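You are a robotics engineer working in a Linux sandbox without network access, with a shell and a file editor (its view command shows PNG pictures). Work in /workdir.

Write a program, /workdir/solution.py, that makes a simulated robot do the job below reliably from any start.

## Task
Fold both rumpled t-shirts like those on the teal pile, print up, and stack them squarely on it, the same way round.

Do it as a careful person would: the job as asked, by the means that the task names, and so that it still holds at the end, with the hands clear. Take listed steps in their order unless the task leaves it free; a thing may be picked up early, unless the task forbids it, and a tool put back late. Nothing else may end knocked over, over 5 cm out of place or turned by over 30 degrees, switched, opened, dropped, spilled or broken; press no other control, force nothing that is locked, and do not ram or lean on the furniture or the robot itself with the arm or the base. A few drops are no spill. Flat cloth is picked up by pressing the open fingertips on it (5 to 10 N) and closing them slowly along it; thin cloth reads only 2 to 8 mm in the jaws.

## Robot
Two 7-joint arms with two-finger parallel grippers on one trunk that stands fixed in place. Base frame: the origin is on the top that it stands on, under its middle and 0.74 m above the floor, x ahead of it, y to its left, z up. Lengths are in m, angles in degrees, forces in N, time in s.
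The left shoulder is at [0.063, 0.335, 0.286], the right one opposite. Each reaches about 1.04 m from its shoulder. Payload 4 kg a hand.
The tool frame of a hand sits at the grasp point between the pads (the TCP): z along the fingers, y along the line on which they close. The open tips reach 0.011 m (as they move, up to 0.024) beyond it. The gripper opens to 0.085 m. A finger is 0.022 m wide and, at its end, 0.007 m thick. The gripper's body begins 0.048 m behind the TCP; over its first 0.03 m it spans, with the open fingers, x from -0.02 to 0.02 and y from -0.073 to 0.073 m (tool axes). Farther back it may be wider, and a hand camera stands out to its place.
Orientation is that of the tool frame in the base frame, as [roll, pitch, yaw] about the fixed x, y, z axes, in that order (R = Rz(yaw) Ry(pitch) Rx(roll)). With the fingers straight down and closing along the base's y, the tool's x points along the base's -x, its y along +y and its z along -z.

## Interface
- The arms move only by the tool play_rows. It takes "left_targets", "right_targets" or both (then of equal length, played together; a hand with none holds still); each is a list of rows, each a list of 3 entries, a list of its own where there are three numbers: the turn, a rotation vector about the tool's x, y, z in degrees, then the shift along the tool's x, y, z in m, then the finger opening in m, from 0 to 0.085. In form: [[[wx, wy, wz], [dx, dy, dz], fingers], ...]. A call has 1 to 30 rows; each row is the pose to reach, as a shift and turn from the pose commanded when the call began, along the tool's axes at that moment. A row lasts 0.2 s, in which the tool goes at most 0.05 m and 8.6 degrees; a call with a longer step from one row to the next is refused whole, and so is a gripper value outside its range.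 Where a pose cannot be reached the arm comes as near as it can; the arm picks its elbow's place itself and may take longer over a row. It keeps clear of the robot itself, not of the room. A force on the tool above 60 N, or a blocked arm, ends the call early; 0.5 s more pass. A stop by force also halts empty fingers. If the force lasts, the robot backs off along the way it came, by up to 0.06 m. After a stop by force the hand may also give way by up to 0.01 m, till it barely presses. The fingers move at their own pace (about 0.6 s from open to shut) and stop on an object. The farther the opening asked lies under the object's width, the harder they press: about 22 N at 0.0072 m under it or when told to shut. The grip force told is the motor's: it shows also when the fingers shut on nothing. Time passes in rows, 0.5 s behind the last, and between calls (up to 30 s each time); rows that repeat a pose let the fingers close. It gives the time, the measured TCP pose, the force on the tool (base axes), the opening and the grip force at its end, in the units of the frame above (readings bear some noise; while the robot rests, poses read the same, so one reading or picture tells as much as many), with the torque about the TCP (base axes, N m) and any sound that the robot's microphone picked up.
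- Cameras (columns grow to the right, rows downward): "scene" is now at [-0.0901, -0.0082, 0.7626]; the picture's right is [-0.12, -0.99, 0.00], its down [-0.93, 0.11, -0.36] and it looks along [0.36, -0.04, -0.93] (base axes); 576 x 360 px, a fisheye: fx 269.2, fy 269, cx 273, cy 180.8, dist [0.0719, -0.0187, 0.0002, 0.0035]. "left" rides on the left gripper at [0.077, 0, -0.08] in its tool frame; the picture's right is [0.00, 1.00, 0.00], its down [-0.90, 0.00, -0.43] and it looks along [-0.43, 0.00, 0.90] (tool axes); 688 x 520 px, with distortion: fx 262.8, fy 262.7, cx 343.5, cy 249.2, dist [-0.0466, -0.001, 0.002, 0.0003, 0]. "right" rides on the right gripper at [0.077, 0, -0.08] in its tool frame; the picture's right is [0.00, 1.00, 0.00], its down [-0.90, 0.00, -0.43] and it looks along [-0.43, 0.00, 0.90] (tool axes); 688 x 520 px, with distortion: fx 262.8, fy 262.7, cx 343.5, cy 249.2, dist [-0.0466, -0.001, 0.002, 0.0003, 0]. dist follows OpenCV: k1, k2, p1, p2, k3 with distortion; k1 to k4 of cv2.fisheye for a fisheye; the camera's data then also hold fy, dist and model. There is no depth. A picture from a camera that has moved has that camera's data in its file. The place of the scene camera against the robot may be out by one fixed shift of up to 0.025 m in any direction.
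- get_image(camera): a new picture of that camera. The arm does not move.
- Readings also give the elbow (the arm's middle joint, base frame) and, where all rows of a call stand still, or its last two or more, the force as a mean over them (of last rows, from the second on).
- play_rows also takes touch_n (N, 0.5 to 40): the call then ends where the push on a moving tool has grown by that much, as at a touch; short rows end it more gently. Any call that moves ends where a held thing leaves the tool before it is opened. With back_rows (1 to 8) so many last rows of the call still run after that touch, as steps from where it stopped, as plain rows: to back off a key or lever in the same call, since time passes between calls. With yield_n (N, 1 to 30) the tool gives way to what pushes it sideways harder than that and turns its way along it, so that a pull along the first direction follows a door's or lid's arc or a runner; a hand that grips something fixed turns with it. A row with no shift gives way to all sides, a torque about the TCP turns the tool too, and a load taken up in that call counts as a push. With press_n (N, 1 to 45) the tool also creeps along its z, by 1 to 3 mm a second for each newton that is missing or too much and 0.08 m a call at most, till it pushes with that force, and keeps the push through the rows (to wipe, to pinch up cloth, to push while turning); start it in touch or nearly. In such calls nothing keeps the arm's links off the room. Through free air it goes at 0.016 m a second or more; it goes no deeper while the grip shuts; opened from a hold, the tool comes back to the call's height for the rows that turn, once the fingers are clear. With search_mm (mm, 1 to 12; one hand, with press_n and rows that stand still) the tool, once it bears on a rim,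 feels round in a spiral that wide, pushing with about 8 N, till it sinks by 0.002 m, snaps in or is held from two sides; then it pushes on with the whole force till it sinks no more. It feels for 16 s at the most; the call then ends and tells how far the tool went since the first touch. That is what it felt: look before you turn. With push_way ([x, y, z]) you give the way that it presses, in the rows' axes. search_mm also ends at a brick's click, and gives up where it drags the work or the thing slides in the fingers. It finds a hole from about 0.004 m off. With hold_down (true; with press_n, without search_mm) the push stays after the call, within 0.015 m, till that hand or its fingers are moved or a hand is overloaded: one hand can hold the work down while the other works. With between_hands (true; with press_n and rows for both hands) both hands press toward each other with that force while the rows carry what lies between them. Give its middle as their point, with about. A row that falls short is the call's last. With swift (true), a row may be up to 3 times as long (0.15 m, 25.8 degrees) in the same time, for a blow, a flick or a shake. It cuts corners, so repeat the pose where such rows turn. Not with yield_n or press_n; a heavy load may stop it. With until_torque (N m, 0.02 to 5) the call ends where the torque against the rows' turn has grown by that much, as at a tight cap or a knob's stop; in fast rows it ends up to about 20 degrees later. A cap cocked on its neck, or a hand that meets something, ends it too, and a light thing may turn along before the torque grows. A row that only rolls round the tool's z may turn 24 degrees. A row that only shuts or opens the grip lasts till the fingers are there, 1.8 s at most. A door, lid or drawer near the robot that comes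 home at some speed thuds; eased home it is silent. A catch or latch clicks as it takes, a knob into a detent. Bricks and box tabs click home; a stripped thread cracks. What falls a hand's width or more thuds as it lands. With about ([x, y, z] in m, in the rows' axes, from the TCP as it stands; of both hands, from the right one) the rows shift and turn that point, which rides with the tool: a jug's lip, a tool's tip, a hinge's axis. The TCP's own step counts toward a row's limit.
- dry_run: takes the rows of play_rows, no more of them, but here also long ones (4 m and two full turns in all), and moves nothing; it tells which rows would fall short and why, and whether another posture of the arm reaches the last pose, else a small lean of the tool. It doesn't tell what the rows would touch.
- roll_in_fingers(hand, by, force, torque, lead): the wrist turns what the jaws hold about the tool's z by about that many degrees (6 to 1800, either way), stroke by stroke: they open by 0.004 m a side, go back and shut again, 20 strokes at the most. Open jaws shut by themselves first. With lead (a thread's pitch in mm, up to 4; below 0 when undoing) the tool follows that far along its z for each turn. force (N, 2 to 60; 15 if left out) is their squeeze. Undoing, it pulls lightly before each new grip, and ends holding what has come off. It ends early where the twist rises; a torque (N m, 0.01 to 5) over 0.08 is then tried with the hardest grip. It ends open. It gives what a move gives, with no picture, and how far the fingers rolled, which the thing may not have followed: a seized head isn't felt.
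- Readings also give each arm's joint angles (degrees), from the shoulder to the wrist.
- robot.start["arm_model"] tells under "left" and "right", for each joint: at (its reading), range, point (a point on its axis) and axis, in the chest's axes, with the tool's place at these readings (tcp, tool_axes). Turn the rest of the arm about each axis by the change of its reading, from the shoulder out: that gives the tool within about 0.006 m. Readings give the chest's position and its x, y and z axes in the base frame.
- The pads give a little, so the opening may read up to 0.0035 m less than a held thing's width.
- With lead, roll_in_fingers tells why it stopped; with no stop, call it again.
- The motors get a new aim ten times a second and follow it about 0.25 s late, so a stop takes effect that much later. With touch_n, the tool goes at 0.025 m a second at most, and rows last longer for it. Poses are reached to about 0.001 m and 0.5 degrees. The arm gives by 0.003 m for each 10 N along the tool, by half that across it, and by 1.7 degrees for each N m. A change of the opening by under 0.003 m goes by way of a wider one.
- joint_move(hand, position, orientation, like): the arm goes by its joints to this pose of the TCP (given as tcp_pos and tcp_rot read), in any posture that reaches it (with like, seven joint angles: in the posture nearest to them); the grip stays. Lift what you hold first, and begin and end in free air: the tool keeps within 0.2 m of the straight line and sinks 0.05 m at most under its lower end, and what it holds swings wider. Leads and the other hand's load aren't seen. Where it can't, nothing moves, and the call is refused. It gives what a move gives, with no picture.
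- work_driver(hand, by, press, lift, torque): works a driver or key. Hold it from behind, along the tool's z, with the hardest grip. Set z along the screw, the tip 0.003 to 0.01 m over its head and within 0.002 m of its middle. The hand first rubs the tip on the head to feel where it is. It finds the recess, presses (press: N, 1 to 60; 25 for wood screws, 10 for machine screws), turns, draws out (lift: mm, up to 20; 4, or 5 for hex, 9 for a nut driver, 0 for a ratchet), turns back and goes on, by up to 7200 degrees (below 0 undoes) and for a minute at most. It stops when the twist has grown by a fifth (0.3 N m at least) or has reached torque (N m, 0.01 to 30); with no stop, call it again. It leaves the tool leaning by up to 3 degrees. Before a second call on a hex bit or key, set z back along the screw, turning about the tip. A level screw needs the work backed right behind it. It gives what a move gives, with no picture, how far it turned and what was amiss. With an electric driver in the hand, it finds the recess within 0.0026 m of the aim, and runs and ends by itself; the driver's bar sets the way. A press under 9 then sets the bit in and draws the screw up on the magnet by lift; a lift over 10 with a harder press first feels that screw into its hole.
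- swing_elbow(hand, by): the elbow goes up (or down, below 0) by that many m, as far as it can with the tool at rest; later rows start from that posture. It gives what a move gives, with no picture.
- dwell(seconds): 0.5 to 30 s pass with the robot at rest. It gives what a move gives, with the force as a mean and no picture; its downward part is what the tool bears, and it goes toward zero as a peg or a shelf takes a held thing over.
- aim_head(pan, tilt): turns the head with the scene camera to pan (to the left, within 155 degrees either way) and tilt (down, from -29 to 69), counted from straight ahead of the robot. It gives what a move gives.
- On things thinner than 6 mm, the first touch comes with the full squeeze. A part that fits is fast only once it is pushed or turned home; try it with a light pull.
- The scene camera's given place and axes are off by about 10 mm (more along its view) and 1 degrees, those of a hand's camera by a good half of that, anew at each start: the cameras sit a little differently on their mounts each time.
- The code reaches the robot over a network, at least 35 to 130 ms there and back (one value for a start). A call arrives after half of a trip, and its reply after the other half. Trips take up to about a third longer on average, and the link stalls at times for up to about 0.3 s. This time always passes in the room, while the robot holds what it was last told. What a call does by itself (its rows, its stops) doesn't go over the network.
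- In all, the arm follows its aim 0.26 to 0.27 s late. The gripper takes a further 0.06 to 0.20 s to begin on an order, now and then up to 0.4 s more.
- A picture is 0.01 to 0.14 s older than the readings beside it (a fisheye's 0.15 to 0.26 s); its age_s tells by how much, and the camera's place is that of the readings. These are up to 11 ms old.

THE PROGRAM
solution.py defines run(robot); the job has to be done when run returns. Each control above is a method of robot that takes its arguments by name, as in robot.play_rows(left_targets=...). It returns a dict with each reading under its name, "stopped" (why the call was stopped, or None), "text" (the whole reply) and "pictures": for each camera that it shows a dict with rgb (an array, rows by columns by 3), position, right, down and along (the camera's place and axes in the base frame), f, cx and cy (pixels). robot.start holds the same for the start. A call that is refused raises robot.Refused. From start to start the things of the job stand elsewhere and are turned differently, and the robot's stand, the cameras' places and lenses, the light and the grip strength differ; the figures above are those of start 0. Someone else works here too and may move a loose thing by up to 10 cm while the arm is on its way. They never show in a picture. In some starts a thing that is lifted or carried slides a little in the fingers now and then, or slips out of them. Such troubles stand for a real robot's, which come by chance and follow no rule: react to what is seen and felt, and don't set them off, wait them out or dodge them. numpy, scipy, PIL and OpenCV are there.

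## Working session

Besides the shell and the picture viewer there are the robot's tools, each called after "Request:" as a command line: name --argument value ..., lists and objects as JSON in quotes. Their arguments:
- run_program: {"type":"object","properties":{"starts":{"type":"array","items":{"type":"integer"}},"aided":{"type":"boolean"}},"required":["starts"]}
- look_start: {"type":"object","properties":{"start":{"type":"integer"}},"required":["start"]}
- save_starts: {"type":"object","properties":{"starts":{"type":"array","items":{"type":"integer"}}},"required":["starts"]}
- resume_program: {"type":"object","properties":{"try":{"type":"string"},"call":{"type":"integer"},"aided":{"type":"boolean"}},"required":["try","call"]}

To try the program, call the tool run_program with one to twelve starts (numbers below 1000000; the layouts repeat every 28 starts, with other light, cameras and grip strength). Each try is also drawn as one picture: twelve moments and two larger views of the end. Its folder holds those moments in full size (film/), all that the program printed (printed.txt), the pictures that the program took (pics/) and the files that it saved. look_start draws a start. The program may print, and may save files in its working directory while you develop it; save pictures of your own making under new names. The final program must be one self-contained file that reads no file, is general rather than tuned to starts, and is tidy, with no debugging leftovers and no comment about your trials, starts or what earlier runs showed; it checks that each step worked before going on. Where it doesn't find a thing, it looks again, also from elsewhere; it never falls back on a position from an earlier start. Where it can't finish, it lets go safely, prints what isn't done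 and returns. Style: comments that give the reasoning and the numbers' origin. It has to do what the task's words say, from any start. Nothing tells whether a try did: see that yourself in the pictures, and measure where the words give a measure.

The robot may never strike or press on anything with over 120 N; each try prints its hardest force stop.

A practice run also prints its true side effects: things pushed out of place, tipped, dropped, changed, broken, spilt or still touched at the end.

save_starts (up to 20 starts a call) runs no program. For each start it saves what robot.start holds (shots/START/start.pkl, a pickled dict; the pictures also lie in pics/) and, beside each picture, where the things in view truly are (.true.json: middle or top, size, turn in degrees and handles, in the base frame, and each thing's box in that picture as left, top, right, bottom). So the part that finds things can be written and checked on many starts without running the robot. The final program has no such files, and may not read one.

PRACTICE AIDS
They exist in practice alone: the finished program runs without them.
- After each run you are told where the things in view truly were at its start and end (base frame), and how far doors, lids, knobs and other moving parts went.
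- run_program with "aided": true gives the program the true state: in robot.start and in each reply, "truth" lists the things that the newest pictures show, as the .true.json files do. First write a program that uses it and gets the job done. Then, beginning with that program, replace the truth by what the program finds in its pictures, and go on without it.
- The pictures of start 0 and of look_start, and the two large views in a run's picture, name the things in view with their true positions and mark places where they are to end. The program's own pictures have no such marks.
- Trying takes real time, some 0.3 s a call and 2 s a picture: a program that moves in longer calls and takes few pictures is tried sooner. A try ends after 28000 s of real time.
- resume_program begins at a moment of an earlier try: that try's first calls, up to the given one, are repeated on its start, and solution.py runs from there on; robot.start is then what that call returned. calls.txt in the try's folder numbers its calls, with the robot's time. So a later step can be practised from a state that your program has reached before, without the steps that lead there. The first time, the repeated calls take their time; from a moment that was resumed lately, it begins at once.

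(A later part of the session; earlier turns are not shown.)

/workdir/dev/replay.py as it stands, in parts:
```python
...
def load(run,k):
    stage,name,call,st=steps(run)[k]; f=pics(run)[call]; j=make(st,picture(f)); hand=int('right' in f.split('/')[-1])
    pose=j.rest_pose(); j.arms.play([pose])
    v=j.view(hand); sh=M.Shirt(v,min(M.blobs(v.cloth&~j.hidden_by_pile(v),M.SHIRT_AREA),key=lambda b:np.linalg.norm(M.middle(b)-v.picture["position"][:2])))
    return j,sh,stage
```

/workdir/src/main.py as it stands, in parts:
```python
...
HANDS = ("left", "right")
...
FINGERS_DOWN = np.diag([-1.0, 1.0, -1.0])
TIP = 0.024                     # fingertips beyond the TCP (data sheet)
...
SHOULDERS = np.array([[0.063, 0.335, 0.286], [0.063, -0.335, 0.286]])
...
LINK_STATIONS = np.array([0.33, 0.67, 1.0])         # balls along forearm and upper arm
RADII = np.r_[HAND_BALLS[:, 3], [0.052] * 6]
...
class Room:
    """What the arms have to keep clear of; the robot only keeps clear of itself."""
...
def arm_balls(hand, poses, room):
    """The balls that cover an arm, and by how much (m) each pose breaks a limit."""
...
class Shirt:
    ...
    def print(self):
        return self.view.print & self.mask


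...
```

Request:
run_program --starts '[3,15,26,13]'

```text
start 3: the program ran to its end; ended at 463 s after 192 calls; force stops 0; side effects: none; picture: runs/016_start3/film.png
truly, at the start (base frame, m): teal t-shirt middle [0.197, 0.192, 0.009]; teal t-shirt middle [0.186, -0.525, 0.009]; folded teal t-shirt middle [0.443, -0.196, 0.03], turned -89.0 degrees; folded teal t-shirt middle [0.45, -0.202, 0.01], turned -91.0 degrees
truly, at the end (base frame, m): teal t-shirt middle [0.442, -0.2, 0.054]; teal t-shirt middle [0.4, 0.085, 0.008]; folded teal t-shirt middle [0.443, -0.196, 0.03], turned -89.0 degrees; folded teal t-shirt middle [0.45, -0.202, 0.01], turned -91.0 degrees

start 15: the program ran to its end; ended at 477 s after 191 calls; force stops 0; side effects: none; picture: runs/016_start15/film.png
truly, at the start (base frame, m): teal t-shirt middle [0.208, 0.198, 0.009]; teal t-shirt middle [0.198, -0.513, 0.009]; folded teal t-shirt middle [0.443, -0.196, 0.03], turned -89.0 degrees; folded teal t-shirt middle [0.45, -0.202, 0.01], turned -91.0 degrees
truly, at the end (base frame, m): teal t-shirt middle [0.443, -0.191, 0.053]; teal t-shirt middle [0.26, 0.101, 0.011]; folded teal t-shirt middle [0.441, -0.196, 0.03], turned -89.0 degrees; folded teal t-shirt middle [0.449, -0.202, 0.01], turned -92.0 degrees
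Setback: an arm fell short of its goal.

start 26: the program ran to its end; ended at 467 s after 196 calls; force stops 0; side effects: none; picture: runs/016_start26/film.png
truly, at the start (base frame, m): teal t-shirt middle [0.228, 0.173, 0.009]; teal t-shirt middle [0.146, -0.528, 0.009]; folded teal t-shirt middle [0.443, -0.146, 0.03], turned -89.0 degrees; folded teal t-shirt middle [0.45, -0.152, 0.01], turned -91.0 degrees
truly, at the end (base frame, m): teal t-shirt middle [0.399, 0.129, 0.004]; teal t-shirt middle [0.146, -0.528, 0.009]; folded teal t-shirt middle [0.443, -0.146, 0.03], turned -89.0 degrees; folded teal t-shirt middle [0.45, -0.152, 0.01], turned -91.0 degrees
Setback: stopped in row 13 (left hand): the held thing left the tool; the commanded pose is now the measured one.

start 13: the program ran to its end; ended at 440 s after 174 calls; force stops 0; side effects: none; picture: runs/016_start13/film.png
truly, at the start (base frame, m): teal t-shirt middle [0.227, 0.201, 0.009]; teal t-shirt middle [0.201, -0.51, 0.009]; folded teal t-shirt middle [0.443, -0.196, 0.03], turned -89.0 degrees; folded teal t-shirt middle [0.45, -0.202, 0.01], turned -91.0 degrees
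truly, at the end (base frame, m): teal t-shirt middle [0.385, 0.156, 0.004]; teal t-shirt middle [0.201, -0.51, 0.009]; folded teal t-shirt middle [0.443, -0.196, 0.03], turned -89.0 degrees; folded teal t-shirt middle [0.45, -0.202, 0.01], turned -91.0 degrees
Setback: an arm fell short of its goal.
Setback: the shirt has moved.
Setback: the shirt has moved.
Setback: the shirt has moved.
```

```bash
cd /workdir; SKIP=1 W=220 H=230 python3 dev/sheet.py /tmp/a.png 8 runs/016_start3 runs/016_start15; SKIP=1 W=220 H=230 python3 dev/sheet.py /tmp/b.png 8 runs/016_start26 runs/016_start13
```

```text
(no output)
```

View /tmp/a.png

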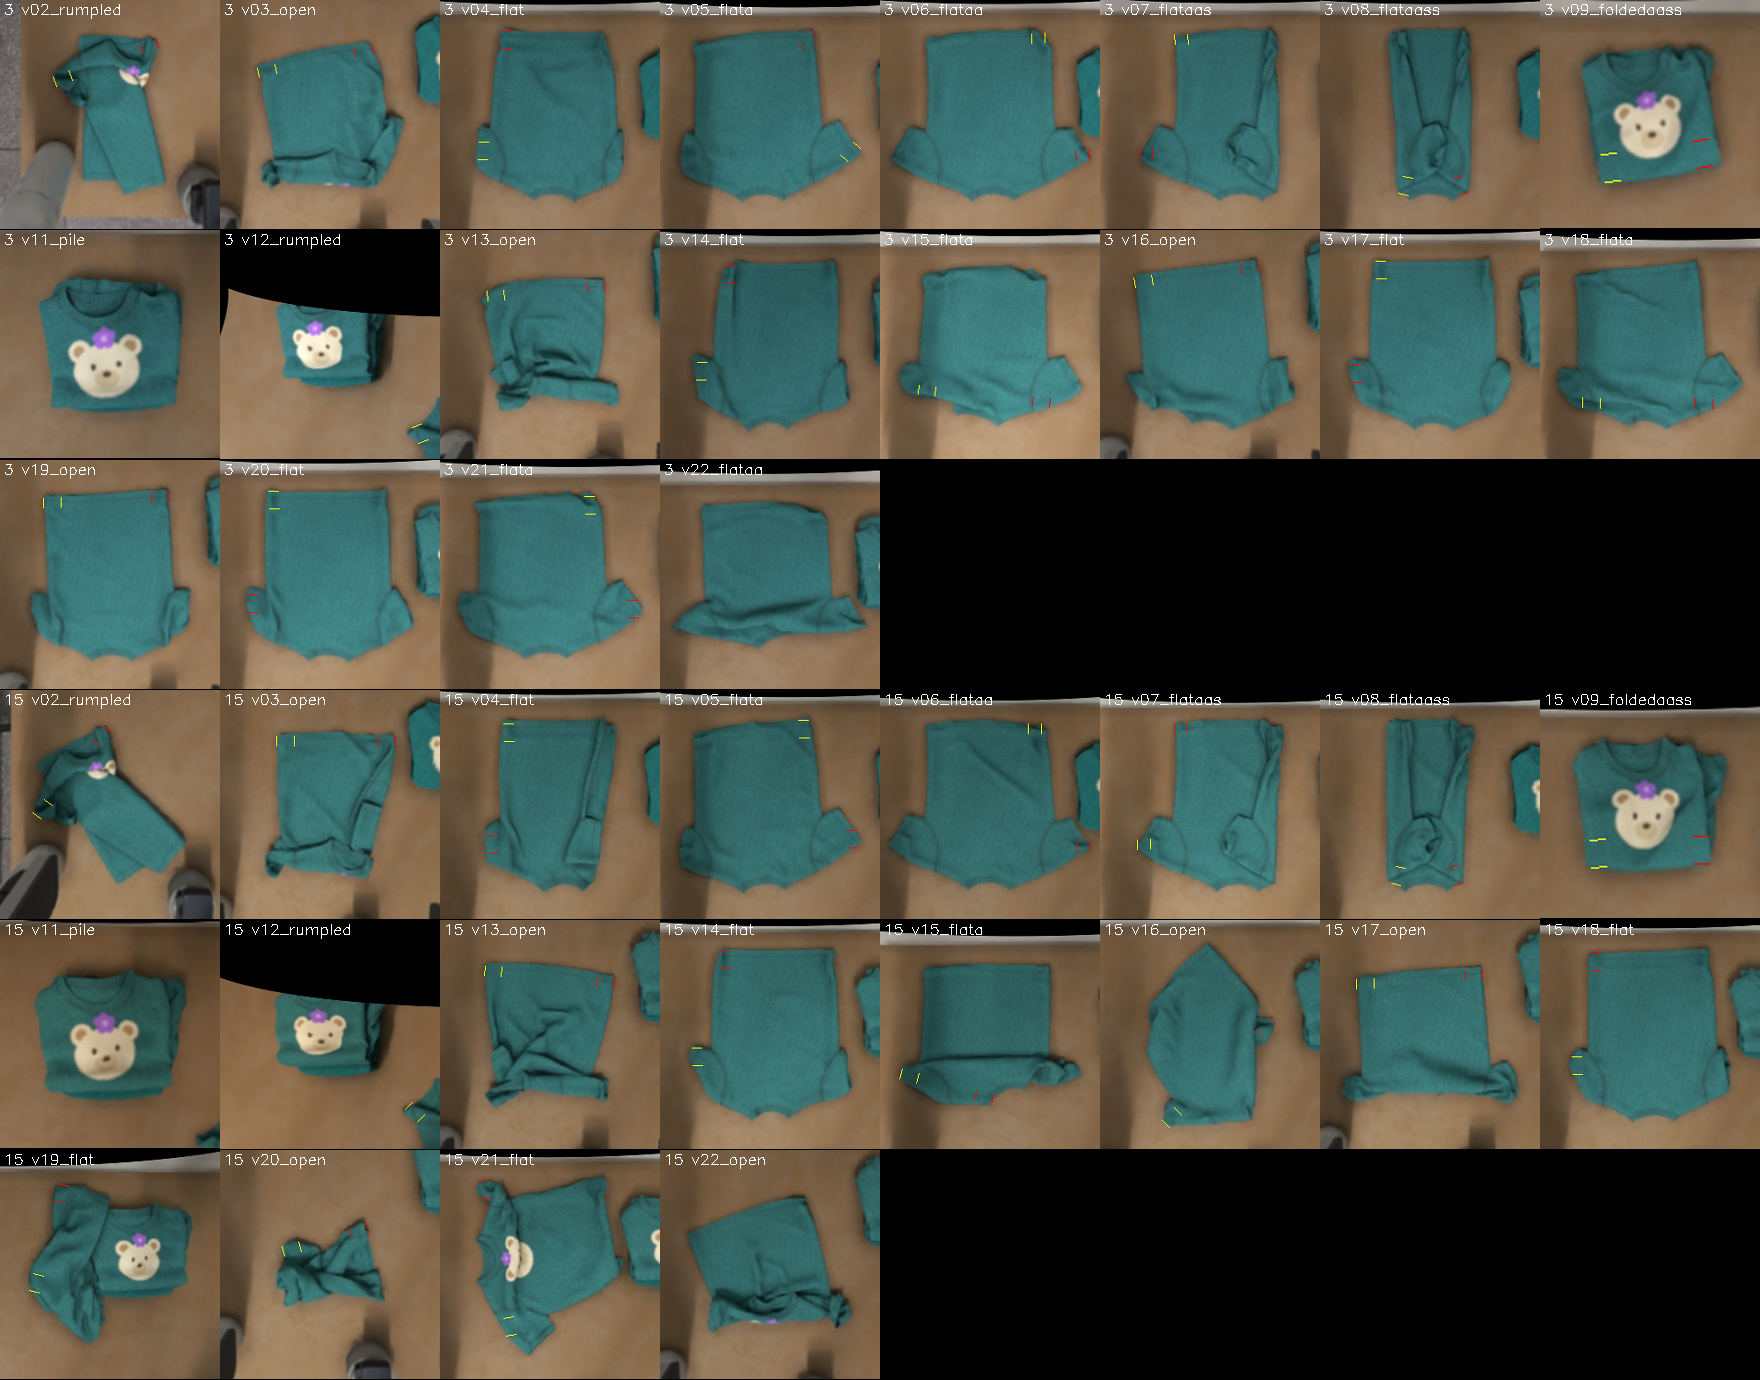

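View /tmp/b.png

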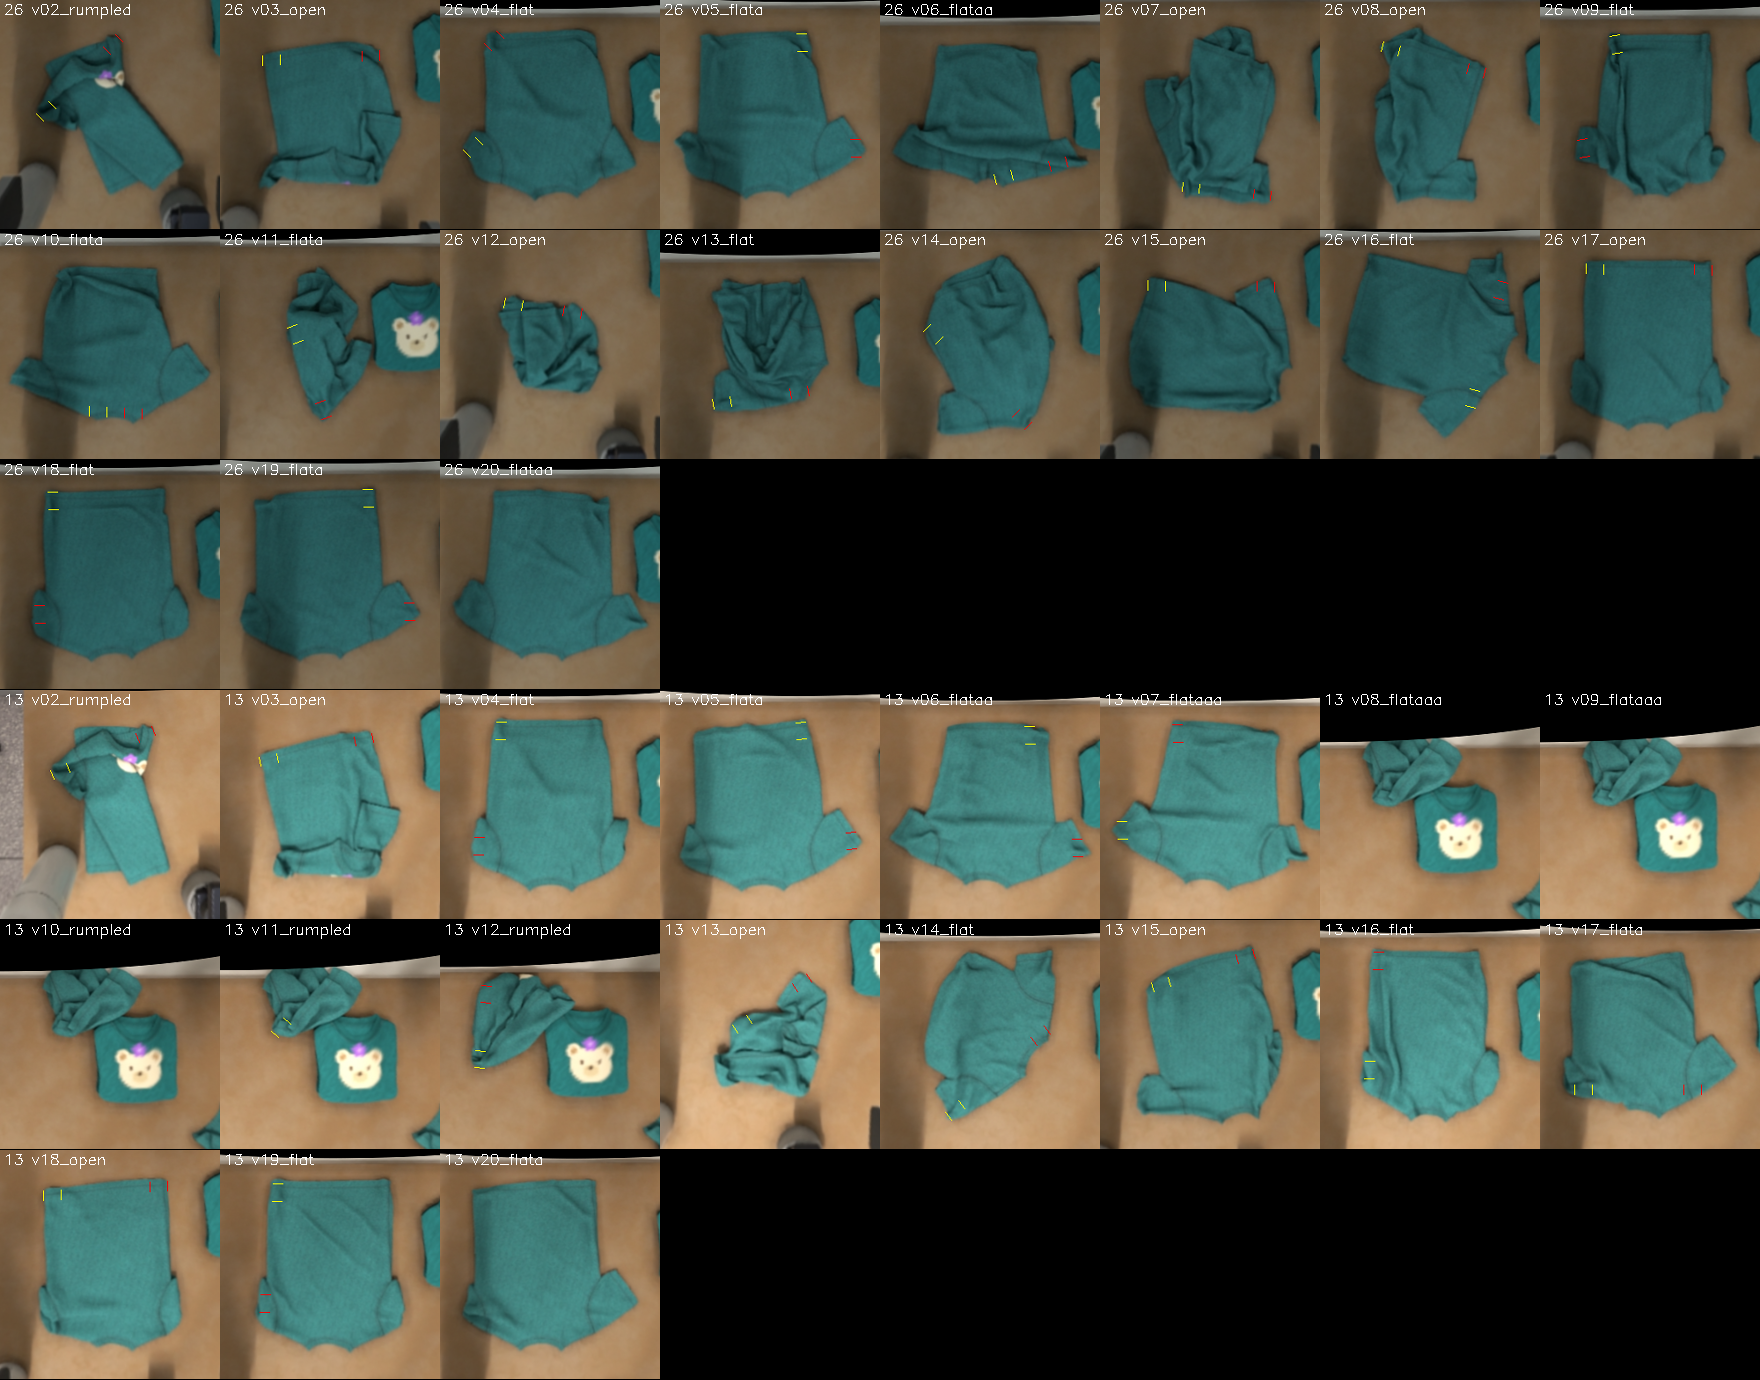

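```bash
cd /workdir && for r in 15 13 26; do echo == $r; grep -n -B6 -A4 -m1 "Setback" runs/016_start$r/log.txt | cut -c1-420 | sed 's/STATE=.*//'; done; for r in 3 15; do echo == $r; grep -v '^ #' runs/016_start$r/log.txt | sed 's/STATE=.*//' | sed -n '/v06/,/v12/p' | cut -c1-200; done
```

```text
== 15
229- #154 t=382.6 real=2173  |l17 [0.328 0.246 0.076] F[-0.5 0.1 0.3] w=40.5 g=0 j[31 22 18 136 -17 24 -91] |r17 [0.564 0.201 0.079] F[0.2 0.5 0.5] w=40.4 g=0 j[48 67 20 36 -27 73 -123]
230- #156 t=385.0 real=2183  |l3 [0.328 0.246 0.029] F[-1.5 -0.5 0.1] w=40.5 g=0 j[24 31 10 138 -23 13 -86] |r3 [0.564 0.2 0.029] F[-0.2 -0.5 0.6] w=40.4 g=0 j[49 70 19 39 -28 68 -121]
231- #157 t=387.9 real=2208 press_n=7.0 |l9 [0.331 0.246 0.027] F[3.0 0.6 7.2] w=5.2 g=39 j[24 32 9 137 -23 12 -86] |r9 [0.564 0.204 0.027] F[-2.4 -0.3 7.5] w=4.0 g=38 j[49 71 19 37 -28 68 -122]
232-PINCH flat [[0.328, 0.246, 272.259, 0.0, 0.0], [0.564, 0.204, 92.259, -10.0, 0.0]] w [5.2, 4.0]
233- #158 t=391.6 real=2244  |l30 [0.324 -0.074 0.429] F[2.6 -0.3 -0.6] w=4.6 g=39 j[64 25 14 52 -6 103 -143] |r30 [0.558 -0.098 0.388] F[-3.4 -0.1 0.5] w=4.0 g=38 j[32 34 23 47 -18 100 -106]
234-     !! left hand out of reach, approached as far as the arm can: row 15 (row 15: the arm would meet the other arm; short by 0.023 m and 0.0 degrees)
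235:PRINT Setback: an arm fell short of its goal.
236- #159 t=393.5 real=2276  |l4 [0.323 -0.072 0.479] F[-0.1 -0.4 -0.5] w=35.5 g=0 j[62 28 14 38 -7 115 -142] |r4 [0.558 -0.099 0.437] F[0.1 0.1 -0.2] w=34.9 g=0 j[30 36 23 34 -19 111 -108]
237- #160 t=397.1 real=2282  |l15 [0.335 0.087 0.444] F[-0.1 -0.1 -0.9] w=85.4 g=0 j[45 5 2 76 3 95 -43] |r15 [0.389 -0.2 0.293] F[-0.8 0.0 -0.4] w=84.8 g=0 j[33 4 11 105 2 66 -23]
238-PROGRESS Progress(stage='flat', sides_in=frozenset(), airings=0)
239-STEP flat v19_flat.png call=161 t=397.1 area=0.032 print=0.0000 
== 13
88- #67 t=161.1 real=772  |l16 [0.342 0.29 0.08] F[0.7 -0.7 0.2] w=40.2 g=0 j[16 22 10 134 -8 25 -90] |r16 [0.565 0.157 0.078] F[-0.2 -0.1 0.4] w=40.5 g=0 j[48 68 17 32 -16 81 -129]
89- #69 t=162.8 real=779  |l3 [0.347 0.284 0.027] F[0.6 -0.1 0.3] w=40.2 g=0 j[14 32 6 136 -12 13 -87] |r3 [0.564 0.16 0.028] F[-0.2 0.0 -0.4] w=40.5 g=0 j[48 72 17 34 -16 76 -128]
90- #70 t=165.7 real=805 press_n=7.0 |l9 [0.348 0.284 0.026] F[0.5 1.7 7.1] w=3.9 g=14 j[13 32 5 136 -13 12 -86] |r9 [0.565 0.162 0.027] F[-0.1 -0.4 6.5] w=3.7 g=42 j[48 72 16 34 -16 76 -128]
91-PINCH flataaa [[0.344, 0.286, 270.388, 0.0, 0.0], [0.564, 0.16, 90.388, 0.0, 0.0]] w [3.9, 3.7]
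92- #71 t=169.7 real=843  |l30 [0.336 -0.039 0.456] F[0.5 -0.7 0.4] w=3.9 g=14 j[54 22 1 51 0 107 -143] |r30 [0.554 -0.069 0.337] F[-0.1 0.0 0.0] w=3.7 g=42 j[36 36 19 51 -11 94 -111]
93-     !! left hand out of reach, approached as far as the arm can: row 15 (row 15: the arm would meet the other arm; short by 0.012 m and 0.0 degrees)
94:PRINT Setback: an arm fell short of its goal.
95- #72 t=172.0 real=869  |l4 [0.335 -0.041 0.494] F[0.8 0.5 -0.8] w=35.0 g=0 j[54 25 1 39 0 116 -143] |r4 [0.554 -0.069 0.384] F[1.1 0.6 -0.1] w=34.7 g=0 j[35 37 19 40 -11 104 -112]
96-     !! left hand out of reach, approached as far as the arm can: row 4 (row 4: the arm would meet the other arm; short by 0.01 m and 0.0 degrees)
97- #73 t=175.7 real=875  |l15 [0.334 0.086 0.445] F[-0.5 0.1 -0.5] w=85.5 g=0 j[35 5 -11 76 4 95 -45] |r15 [0.388 -0.199 0.294] F[0.5 -0.7 -0.2] w=85.2 g=0 j[26 4 3 105 2 66 -23]
98-PROGRESS Progress(stage='flat', sides_in=frozenset(), airings=3)
== 26
154- #98 t=231.7 real=1127  |l12 [0.264 0.213 0.073] F[0.5 -0.6 -0.5] w=40.0 g=0 j[11 40 -11 115 -4 59 -15] |r12 [0.232 0.134 0.074] F[0.2 0.2 0.8] w=40.1 g=0 j[99 43 17 101 30 40 -113]
155- #100 t=233.1 real=1134  |l2 [0.264 0.212 0.028] F[-0.3 0.4 0.5] w=40.0 g=0 j[11 47 -10 115 -3 53 -15] |r2 [0.232 0.134 0.029] F[-0.3 -0.4 0.9] w=40.1 g=0 j[99 49 18 102 30 35 -116]
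156- #101 t=235.4 real=1156 press_n=7.0 |l9 [0.262 0.212 0.028] F[-0.3 -0.1 9.8] w=2.0 g=26 j[11 47 -10 116 -3 52 -15] |r9 [0.236 0.136 0.028] F[-1.1 1.3 9.7] w=4.1 g=6 j[99 49 18 102 31 33 -116]
157-PINCH flata [[0.25, 0.212, 177.138, -35.0, 0.0], [0.246, 0.132, 177.138, 30.0, 0.0]] w [2.0, 4.1]
158- #102 t=239.1 real=1193  |l16 [0.409 0.247 0.368] F[-0.8 -0.3 0.5] w=0.1 g=20 j[5 6 -8 89 0 84 -14] |r16 [0.406 0.072 0.366] F[0.2 -1.1 -0.1] w=2.5 g=26 j[60 24 5 67 11 81 -57]
159-     !! stopped in row 13 (left hand): the held thing left the tool; the commanded pose is now the measured one
160:PRINT Setback: stopped in row 13 (left hand): the held thing left the tool; the commanded pose is now the measured one.
161- #103 t=243.7 real=1232  |l20 [0.266 0.236 0.064] F[0.3 0.4 0.9] w=0.1 g=21 j[14 23 -10 141 5 21 -28] |r20 [0.262 0.039 0.061] F[0.8 0.0 0.2] w=2.5 g=26 j[66 34 3 113 6 30 -69]
162- #104 t=246.0 real=1242  |l4 [0.266 0.237 0.114] F[0.2 -0.3 -0.3] w=34.8 g=0 j[11 14 -13 137 2 34 -25] |r4 [0.261 0.039 0.112] F[0.5 0.4 0.2] w=35.0 g=0 j[66 28 2 110 5 39 -68]
163- #105 t=248.6 real=1245  |l9 [0.331 0.138 0.443] F[-1.3 0.4 0.8] w=85.2 g=0 j[18 1 -20 81 3 94 -38] |r9 [0.39 -0.148 0.296] F[0.5 0.0 0.5] w=85.5 g=0 j[39 7 9 101 2 67 -30]
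164-PROGRESS Progress(stage='flat', sides_in=frozenset(), airings=1)
== 3
STEP flataa v06_flataa.png call=57 t=134.2 area=0.114 print=0.0000 
FIT [0.398, 0.08, 2.018, 0.37, 0.284] mean [0, -2, 12, 8] abs [1, 6, 12, 9]
FIT [0.39, 0.081, 1.567, 0.0, 0.0] mean [-2, 2, 1, -4] abs [2, 2, 2, 5]
SLEEVE 1 1.23
SLEEVE -1 0.84
PINCH flataa [[0.301, -0.128, 181.567, 0.0, 0.0], [0.568, -0.028, 181.567, 15.0, 0.0]] w [3.8, 3.8]
PROGRESS Progress(stage='flat', sides_in=frozenset({-1}), airings=2)
STEP flataas v07_flataas.png call=65 t=150.4 area=0.091 print=0.0000 
FIT [0.289, 0.134, -12.163, 0.112, 0.31] mean [57, 3, -3, 0] abs [57, 6, 5, 3]
FIT [0.394, 0.113, 7.146, 0.0, 0.0] mean [-5, -44, 0, -6] abs [6, 44, 4, 11]
FIT [0.397, 0.069, 1.671, 0.0, 0.0] mean [-2, 1, 1, -2] abs [3, 1, 1, 2]
PINCH flataas [[0.308, 0.28, 181.671, 0.0, 0.0], [0.568, 0.202, 181.671, 15.0, 0.0]] w [2.8, 3.3]
PROGRESS Progress(stage='flat', sides_in=frozenset({1, -1}), airings=2)
STEP flataass v08_flataass.png call=73 t=168.4 area=0.065 print=0.0000 
FIT [0.307, 0.075, -1.146, 0.182, 0.168] mean [53, 1, 0, 0] abs [53, 3, 1, 1]
FIT [0.395, 0.047, -5.046, 0.0, 0.0] mean [-17, -8, -89, -11] abs [17, 9, 89, 12]
FIT [0.396, 0.058, -7.996, 0.0, 0.0] mean [-6, -13, -20, -7] abs [7, 14, 20, 8]
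FIT [0.395, 0.107, 9.533, 0.0, 0.0] mean [-5, -28, -9, -5] abs [6, 28, 10, 8]
FIT [0.398, 0.077, 1.027, 0.0, 0.0] mean [-1, 2, 0, -3] abs [1, 4, 2, 3]
PINCH flataass [[0.237, 0.138, 256.027, 0.0, 0.0], [0.238, 0.012, 106.027, -5.0, 0.0]] w [4.4, 4.3]
PROGRESS Progress(stage='folded', sides_in=frozenset({1, -1}), airings=2)
STEP foldedaass v09_foldedaass.png call=81 t=186.0 area=0.033 print=0.0066 
FIT [0.485, 0.074, 7.456, 0.186, 0.18] mean [-1, 0, 0, 1] abs [2, 1, 1, 2]
FIT [0.44, -0.199, -0.478, 0.191, 0.172] mean [0, 0, 1, 0] abs [3, 2, 3, 1]
FIT [0.484, 0.066, 6.409, 0.178, 0.186] mean [0, 0, 1, 0] abs [2, 1, 3, 1]
PILE [0.44, -0.199, -0.478, 0.191, 0.172]
PINCH foldedaass [[0.407, 0.132, 277.456, 0.0, 4.0], [0.428, -0.002, 97.456, 0.0, -4.0]] w [8.1, 8.3]
FIT [0.446, -0.2, -2.204, 0.188, 0.19] mean [0, -1, 1, 0] abs [2, 2, 6, 1]
PILE [0.446, -0.2, -2.204, 0.188, 0.19]
PROGRESS Progress(stage='rumpled', sides_in=frozenset(), airings=0)
STEP rumpled v12_rumpled.png call=94 t=214.9 area=0.064 print=0.0003 
== 15
STEP flataa v06_flataa.png call=55 t=132.9 area=0.114 print=0.0000 
FIT [0.41, 0.082, -1.211, 0.367, 0.283] mean [-1, -1, 10, 10] abs [2, 6, 11, 14]
FIT [0.401, 0.081, 0.24, 0.0, 0.0] mean [-4, 1, 0, -4] abs [4, 1, 4, 6]
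SLEEVE 1 1.21
SLEEVE -1 0.93
PINCH flataa [[0.308, -0.134, 180.24, 0.0, 0.0], [0.576, -0.023, 0.24, 0.0, 0.0]] w [1.9, 3.1]
PROGRESS Progress(stage='flat', sides_in=frozenset({-1}), airings=2)
STEP flataas v07_flataas.png call=63 t=154.9 area=0.093 print=0.0000 
FIT [0.297, 0.134, -12.482, 0.11, 0.305] mean [58, 2, 0, -1] abs [58, 6, 5, 3]
FIT [0.408, 0.095, 4.662, 0.0, 0.0] mean [-4, -30, -11, -3] abs [4, 30, 11, 6]
FIT [0.407, 0.068, 0.482, 0.0, 0.0] mean [-1, 2, 7, -1] abs [1, 2, 7, 2]
PINCH flataas [[0.318, 0.283, 180.482, 0.0, 0.0], [0.58, 0.2, 180.482, 20.0, 0.0]] w [1.8, 2.6]
PROGRESS Progress(stage='flat', sides_in=frozenset({1, -1}), airings=2)
STEP flataass v08_flataass.png call=71 t=173.6 area=0.068 print=0.0000 
FIT [0.415, 0.077, -1.269, 0.377, 0.179] mean [0, 1, 0, 1] abs [1, 3, 2, 3]
FIT [0.409, 0.096, 5.509, 0.0, 0.0] mean [-13, -76, -14, -7] abs [13, 76, 15, 9]
FIT [0.404, 0.052, -9.947, 0.0, 0.0] mean [-3, -10, -18, -6] abs [5, 10, 18, 7]
FIT [0.409, 0.094, 5.066, 0.0, 0.0] mean [-3, -11, -18, -4] abs [4, 12, 18, 6]
FIT [0.41, 0.081, 0.487, 0.0, 0.0] mean [-1, 2, 11, -2] abs [1, 2, 11, 2]
PINCH flataass [[0.249, 0.141, 255.487, -5.0, 0.0], [0.249, 0.009, 105.487, 0.0, 0.0]] w [3.0, 4.5]
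PROGRESS Progress(stage='folded', sides_in=frozenset({1, -1}), airings=2)
STEP foldedaass v09_foldedaass.png call=79 t=192.3 area=0.036 print=0.0064 
FIT [0.5, 0.068, 2.917, 0.184, 0.194] mean [0, 0, 1, 4] abs [2, 1, 3, 6]
FIT [0.442, -0.199, 0.436, 0.184, 0.167] mean [0, 0, 0, 0] abs [2, 2, 2, 2]
FIT [0.495, 0.06, 0.81, 0.172, 0.202] mean [0, 0, 0, 2] abs [2, 2, 2, 4]
PILE [0.442, -0.199, 0.436, 0.184, 0.167]
PINCH foldedaass [[0.431, 0.14, 272.917, 0.0, 4.0], [0.436, -0.01, 92.917, 0.0, -4.0]] w [8.2, 6.4]
FIT [0.444, -0.195, -1.407, 0.176, 0.199] mean [1, -1, -1, 1] abs [2, 3, 5, 5]
PILE [0.444, -0.195, -1.407, 0.176, 0.199]
PROGRESS Progress(stage='rumpled', sides_in=frozenset(), airings=0)
STEP rumpled v12_rumpled.png call=92 t=219.2 area=0.061 print=0.0003 
```

```bash
cd /workdir && W=440 H=460 python3 dev/sheet.py /tmp/a.png 4 'runs/016_start3/v0[789]*' 'runs/016_start3/v11*' 'runs/016_start15/v0[789]*' 'runs/016_start15/v11*'
```

```text
(no output)
```

View /tmp/a.png

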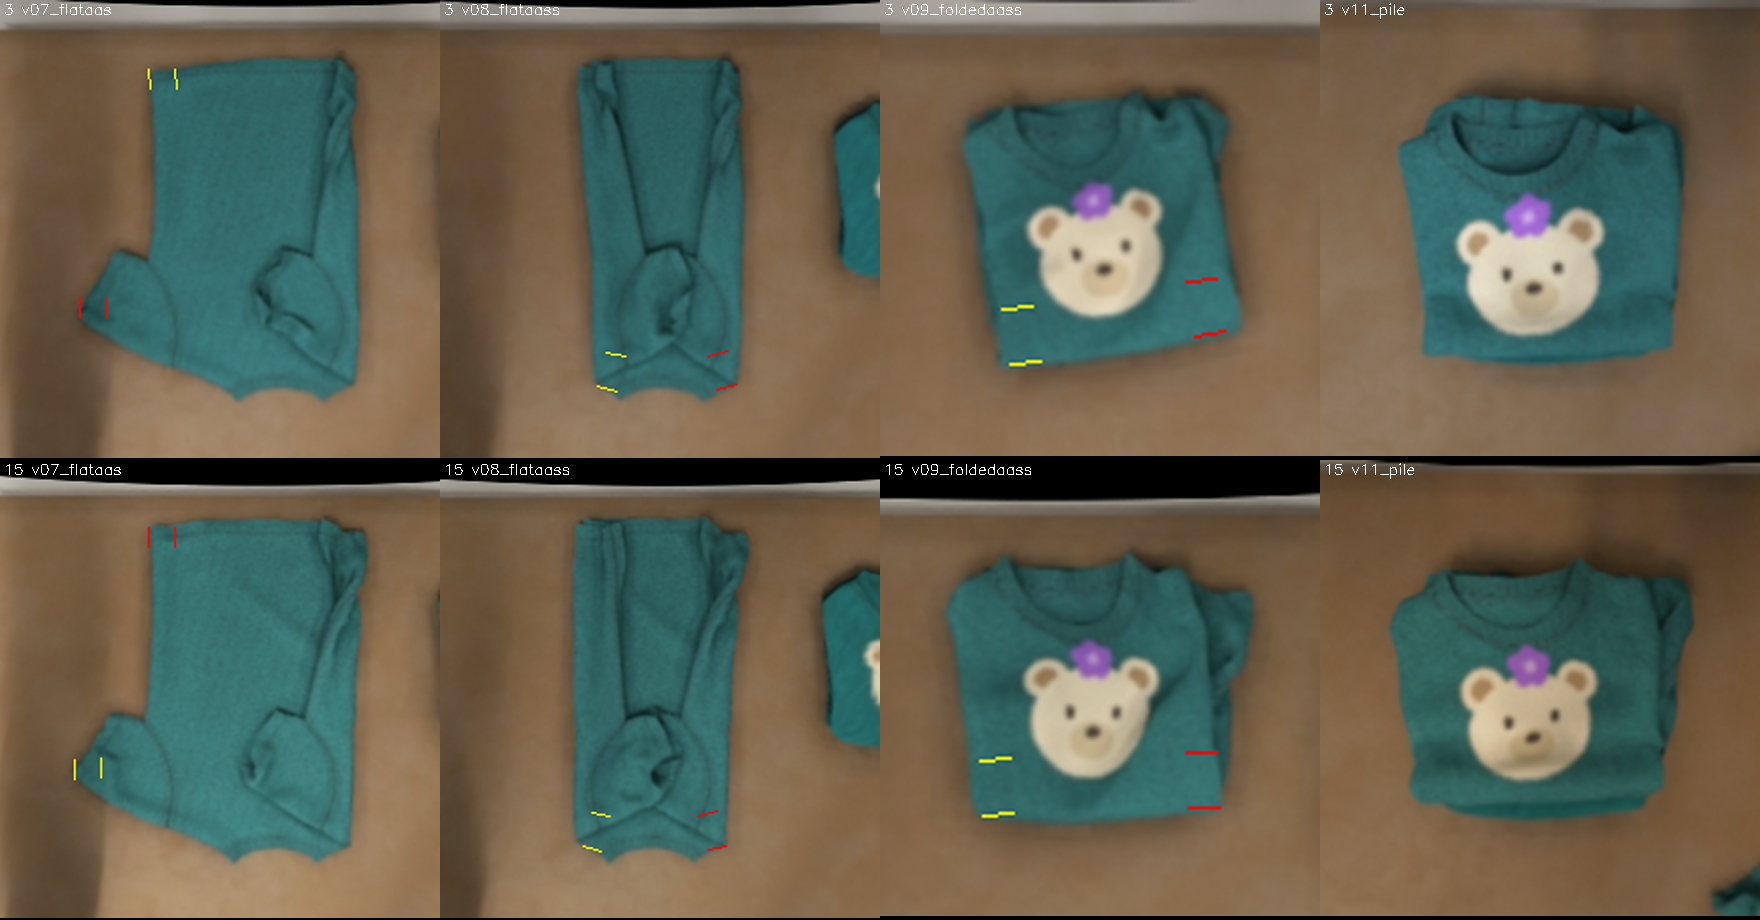

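```bash
cd /workdir && cat > /tmp/gap.py <<'EOF'
import sys,re,glob,pickle; sys.path[:0]=['dev','src']
import numpy as np
from main import *
st=pickle.load(open('shots/0/start.pkl','rb')); AM=st['arm_model']
def fk(name,q):
    m=AM[name]; J=m['joints'] if 'joints' in m else m
    pts=[np.array(j['point'],float) for j in J]; ax=[np.array(j['axis'],float) for j in J]; tcp=np.array(m['tcp'],float); T=np.array(m['tool_axes'],float)
    for i,j in enumerate(J):
        R=Rotation.from_rotvec(ax[i]*np.radians(q[i]-j['at'])); p=pts[i].copy()
        for k in range(i+1,7): pts[k]=p+R.apply(pts[k]-p); ax[k]=R.apply(ax[k])
        tcp=p+R.apply(tcp-p); T=R.apply(T)
    o=np.array([0,0,.2856]); return np.array(pts)+o,tcp+o,T
print({k:(v if k!='joints' else '...') for k,v in AM['left'].items()})
room=Room(0.63)
rows=[]
for f in sorted(glob.glob('runs/01[56]*/log.txt')):
    L=open(f).read().split('\n')
    for i,l in enumerate(L):
        js=re.findall(r' j\[([-\d ]+)\]',l)
        if len(js)!=2: continue
        bad='meet the other' in L[i+1]
        B=[];A=[]
        for h in (0,1):
            pts,tcp,T=fk(HANDS[h],[float(x) for x in js[h].split()])
            axes=T.T
            yaw,lean,roll=Rotation.from_matrix(axes@FINGERS_DOWN).as_euler('ZYX',degrees=True)
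            pose=np.array([*(tcp+TIP*axes[:,2]),yaw%360,lean,roll,0]); b,_=arm_balls(h,pose,room); B.append(b)
            a=b.copy(); wrist=b[11]; el=pts[3]; a[12:15]=wrist+LINK_STATIONS[:,None]*(el-wrist); a[15:]=el+LINK_STATIONS[:,None]*(SHOULDERS[h]-el); A.append(a)
        g=cdist(*B)-RADII[:,None]-RADII; ga=cdist(*A)-RADII[:,None]-RADII
        rows.append((ga.min(),g.min(),np.unravel_index(ga.argmin(),g.shape),bad,f[5:17],l[:6],np.linalg.norm(A[0][14]-B[0][14]),np.linalg.norm(A[1][14]-B[1][14])))
rows.sort(key=lambda r:r[0])
for k,r in enumerate(rows):
    if r[3] or k<25 or (max(r[2])>10 and k<120): print('%.3f model %.3f'%r[:2],[int(x) for x in r[2]],*r[3:6],'elbow off %.3f %.3f'%r[6:])
EOF
python3 /tmp/gap.py
```

```text
{'at': [28.03, 41.41, -16.74, 44.88, 11.02, 94.84, 140.18], 'range': [[-175.0, 175.0], [-126.0, 126.0], [-175.0, 175.0], [2.0, 145.0], [-175.0, 175.0], [-117.0, 117.0], [-175.0, 175.0]], 'point': [[0.06, 0.33, -0.1283], [0.0625, 0.3347, 0.0], [0.1883, 0.275, 0.1578], [0.3071, 0.2048, 0.3168], [0.4625, 0.0671, 0.3357], [0.5435, -0.0006, 0.3446], [0.5434, -0.0008, 0.1772]], 'axis': [[0.0, 0.0, -1.0], [0.47, 0.8827, 0.0], [0.5838, -0.3109, 0.75], [0.6408, 0.7437, -0.1906], [0.7655, -0.6379, 0.0845], [0.6402, 0.7682, -0.0001], [0.0001, -0.0003, -1.0]], 'slides': [False, False, False, False, False, False, False], 'tcp': [0.5434, -0.0008, 0.0351], 'tool_axes': [[-1.0, -0.0002, -0.0001], [-0.0002, 1.0, -0.0003], [0.0001, -0.0003, -1.0]]}Traceback (most recent call last):
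  File "/tmp/gap.py", line 24, in <module>
    pts,tcp,T=fk(HANDS[h],[float(x) for x in js[h].split()])
              ~~^^^^^^^^^^^^^^^^^^^^^^^^^^^^^^^^^^^^^^^^^^^^
  File "/tmp/gap.py", line 7, in fk
    pts=[np.array(j['point'],float) for j in J]; ax=[np.array(j['axis'],float) for j in J]; tcp=np.array(m['tcp'],float); T=np.array(m['tool_axes'],float)
                  ~^^^^^^^^^
TypeError: string indices must be integers, not 'str'
```

```bash
cd /workdir && sed -i "s/J=m\['joints'\] if 'joints' in m else m/J=[dict(at=a,point=p,axis=x) for a,p,x in zip(m['at'],m['point'],m['axis'])]/; /^print({k/d" /tmp/gap.py && python3 /tmp/gap.py; grep -h -B1 "meet the other" runs/01[456]*/log.txt | cut -c1-250 | head -20
```

```text
-0.002 model -0.002 [2, 3] False 016_start26/  #61 t elbow off 0.072 0.042
0.003 model 0.012 [11, 13] False 015_start17/  #65 t elbow off 0.028 0.016
0.003 model 0.003 [0, 1] False 016_start26/  #101  elbow off 0.043 0.059
0.005 model 0.007 [15, 11] False 016_start13/  #46 t elbow off 0.029 0.041
0.005 model 0.005 [2, 3] False 016_start26/  #121  elbow off 0.023 0.036
0.006 model 0.006 [2, 3] False 016_start26/  #118  elbow off 0.025 0.029
0.006 model 0.006 [0, 1] False 015_start17/  #78 t elbow off 0.031 0.164
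0.007 model 0.021 [11, 13] False 016_start15/  #69 t elbow off 0.035 0.027
0.008 model 0.008 [0, 1] False 016_start26/  #98 t elbow off 0.041 0.050
0.008 model 0.008 [2, 3] False 016_start26/  #63 t elbow off 0.029 0.022
0.008 model 0.008 [2, 3] False 016_start26/  #58 t elbow off 0.067 0.021
0.010 model 0.010 [2, 3] False 016_start26/  #120  elbow off 0.023 0.036
0.010 model 0.010 [0, 1] False 016_start26/  #100  elbow off 0.043 0.059
0.012 model 0.012 [0, 1] False 015_start17/  #79 t elbow off 0.028 0.123
0.012 model 0.012 [0, 4] False 015_start17/  #81 t elbow off 0.025 0.106
0.013 model 0.013 [2, 3] False 016_start26/  #60 t elbow off 0.071 0.039
0.013 model 0.012 [15, 11] False 016_start26/  #185  elbow off 0.040 0.017
0.014 model 0.032 [8, 13] True 016_start13/  #72 t elbow off 0.002 0.027
0.014 model 0.022 [11, 13] False 015_start17/  #67 t elbow off 0.020 0.016
0.014 model 0.022 [11, 13] False 015_start17/  #68 t elbow off 0.020 0.016
0.014 model 0.014 [2, 3] False 016_start13/  #100  elbow off 0.029 0.036
0.014 model 0.014 [0, 4] False 015_start17/  #80 t elbow off 0.028 0.122
0.014 model 0.025 [11, 13] False 015_start8/l  #50 t elbow off 0.008 0.020
0.015 model 0.015 [15, 12] False 016_start13/  #172  elbow off 0.035 0.029
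0.015 model 0.039 [9, 13] True 016_start15/  #158  elbow off 0.020 0.037
0.015 model 0.025 [11, 13] False 015_start0/l  #51 t elbow off 0.006 0.027
0.016 model 0.022 [11, 13] True 015_start17/  #60 t elbow off 0.023 0.010
0.016 model 0.017 [12, 11] False 015_start24/  #45 t elbow off 0.005 0.004
0.016 model 0.025 [15, 11] False 016_start13/  #166  elbow off 0.054 0.034
0.017 model 0.021 [15, 11] False 016_start3/l  #181  elbow off 0.065 0.019
0.017 model 0.017 [11, 11] False 015_start5/l  #56 t elbow off 0.004 0.018
0.018 model 0.026 [15, 11] False 016_start13/  #40 t elbow off 0.030 0.052
0.018 model 0.031 [12, 11] False 015_start9/l  #53 t elbow off 0.052 0.010
0.018 model 0.039 [8, 13] True 016_start13/  #71 t elbow off 0.001 0.033
0.019 model 0.035 [12, 13] False 016_start15/  #68 t elbow off 0.038 0.031
0.019 model 0.038 [9, 13] False 016_start15/  #159  elbow off 0.016 0.029
0.021 model 0.021 [11, 11] False 015_start0/l  #63 t elbow off 0.024 0.031
0.021 model 0.023 [12, 11] False 015_start24/  #44 t elbow off 0.009 0.004
0.021 model 0.021 [11, 11] False 015_start5/l  #58 t elbow off 0.020 0.005
0.022 model 0.023 [12, 11] False 015_start9/l  #48 t elbow off 0.036 0.007
0.022 model 0.046 [15, 12] False 016_start13/  #168  elbow off 0.056 0.033
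0.022 model 0.046 [15, 12] False 016_start13/  #169  elbow off 0.056 0.033
0.022 model 0.019 [15, 11] False 016_start15/  #44 t elbow off 0.052 0.030
0.024 model 0.018 [11, 16] False 016_start3/l  #95 t elbow off 0.034 0.017
0.024 model 0.031 [11, 12] False 015_start0/l  #50 t elbow off 0.007 0.029
0.024 model 0.024 [11, 11] False 016_start3/l  #85 t elbow off 0.031 0.042
0.024 model 0.024 [11, 11] False 015_start12/  #60 t elbow off 0.008 0.042
0.024 model 0.032 [12, 13] False 015_start8/l  #49 t elbow off 0.005 0.021
0.024 model 0.024 [11, 11] False 015_start0/l  #65 t elbow off 0.022 0.033
0.025 model 0.025 [11, 11] False 015_start1/l  #59 t elbow off 0.027 0.048
0.025 model 0.025 [12, 11] False 015_start12/  #39 t elbow off 0.001 0.006
0.026 model 0.026 [12, 11] False 015_start12/  #44 t elbow off 0.002 0.007
0.026 model 0.026 [12, 11] False 015_start5/l  #48 t elbow off 0.017 0.009
0.026 model 0.026 [11, 11] False 015_start0/l  #66 t elbow off 0.022 0.033
0.026 model 0.026 [11, 11] False 016_start3/l  #83 t elbow off 0.031 0.044
0.027 model 0.027 [11, 11] False 015_start24/  #68 t elbow off 0.008 0.022
0.027 model 0.033 [12, 11] False 015_start5/l  #53 t elbow off 0.025 0.013
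0.027 model 0.027 [11, 11] False 015_start5/l  #59 t elbow off 0.020 0.005
0.027 model 0.039 [15, 12] False 016_start13/  #171  elbow off 0.032 0.031
0.027 model 0.020 [12, 11] False 015_start8/l  #42 t elbow off 0.034 0.002
0.028 model 0.028 [11, 11] False 015_start12/  #58 t elbow off 0.005 0.015
0.028 model 0.038 [15, 12] False 016_start3/l  #68 t elbow off 0.029 0.004
0.028 model 0.038 [15, 12] False 016_start3/l  #69 t elbow off 0.029 0.004
0.028 model 0.046 [13, 12] False 016_start3/l  #62 t elbow off 0.035 0.012
0.028 model 0.028 [11, 11] False 015_start1/l  #57 t elbow off 0.023 0.017
0.028 model 0.037 [15, 12] False 016_start3/l  #66 t elbow off 0.035 0.004
0.028 model 0.030 [12, 11] False 015_start12/  #41 t elbow off 0.006 0.008
0.028 model 0.030 [12, 11] False 015_start12/  #42 t elbow off 0.006 0.008
0.029 model 0.029 [11, 11] False 016_start3/l  #86 t elbow off 0.033 0.042
0.029 model 0.025 [15, 11] False 016_start26/  #179  elbow off 0.019 0.027
0.029 model 0.029 [11, 11] False 015_start24/  #69 t elbow off 0.008 0.019
0.029 model 0.044 [13, 12] False 016_start3/l  #63 t elbow off 0.036 0.010
0.029 model 0.029 [11, 11] False 015_start12/  #57 t elbow off 0.005 0.011
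0.030 model 0.041 [12, 11] False 015_start9/l  #52 t elbow off 0.049 0.011
0.030 model 0.027 [15, 11] False 016_start3/l  #146  elbow off 0.043 0.042
0.030 model 0.030 [11, 11] False 015_start12/  #70 t elbow off 0.006 0.030
0.030 model 0.030 [11, 11] False 015_start1/l  #55 t elbow off 0.033 0.029
0.030 model 0.038 [15, 12] False 016_start13/  #170  elbow off 0.031 0.034
 #60 t=150.1 real=1300  |l14 [0.259 0.135 0.154] F[-1.2 0.8 -0.6] w=40.1 g=0 j[28 11 -18 128 5 41 7] |r14 [0.451 0.255 0.142] F[0.4 0.6 0.8] w=40.5 g=0 j[54 62 8 35 -17 81 -106]
     !! left hand out of reach, approached as far as the arm can: row 12 (row 12: the arm would meet the other arm; short by 0.01 m and 2.0 degrees)
--
 #71 t=169.7 real=843  |l30 [0.336 -0.039 0.456] F[0.5 -0.7 0.4] w=3.9 g=14 j[54 22 1 51 0 107 -143] |r30 [0.554 -0.069 0.337] F[-0.1 0.0 0.0] w=3.7 g=42 j[36 36 19 51 -11 94 -111]
     !! left hand out of reach, approached as far as the arm can: row 15 (row 15: the arm would meet the other arm; short by 0.012 m and 0.0 degrees)
--
 #72 t=172.0 real=869  |l4 [0.335 -0.041 0.494] F[0.8 0.5 -0.8] w=35.0 g=0 j[54 25 1 39 0 116 -143] |r4 [0.554 -0.069 0.384] F[1.1 0.6 -0.1] w=34.7 g=0 j[35 37 19 40 -11 104 -112]
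     !! left hand out of reach, approached as far as the arm can: row 4 (row 4: the arm would meet the other arm; short by 0.01 m and 0.0 degrees)
--
 #158 t=391.6 real=2244  |l30 [0.324 -0.074 0.429] F[2.6 -0.3 -0.6] w=4.6 g=39 j[64 25 14 52 -6 103 -143] |r30 [0.558 -0.098 0.388] F[-3.4 -0.1 0.5] w=4.0 g=38 j[32 34 23 47 -18 100 -106]
     !! left hand out of reach, approached as far as the arm can: row 15 (row 15: the arm would meet the other arm; short by 0.023 m and 0.0 degrees)
```

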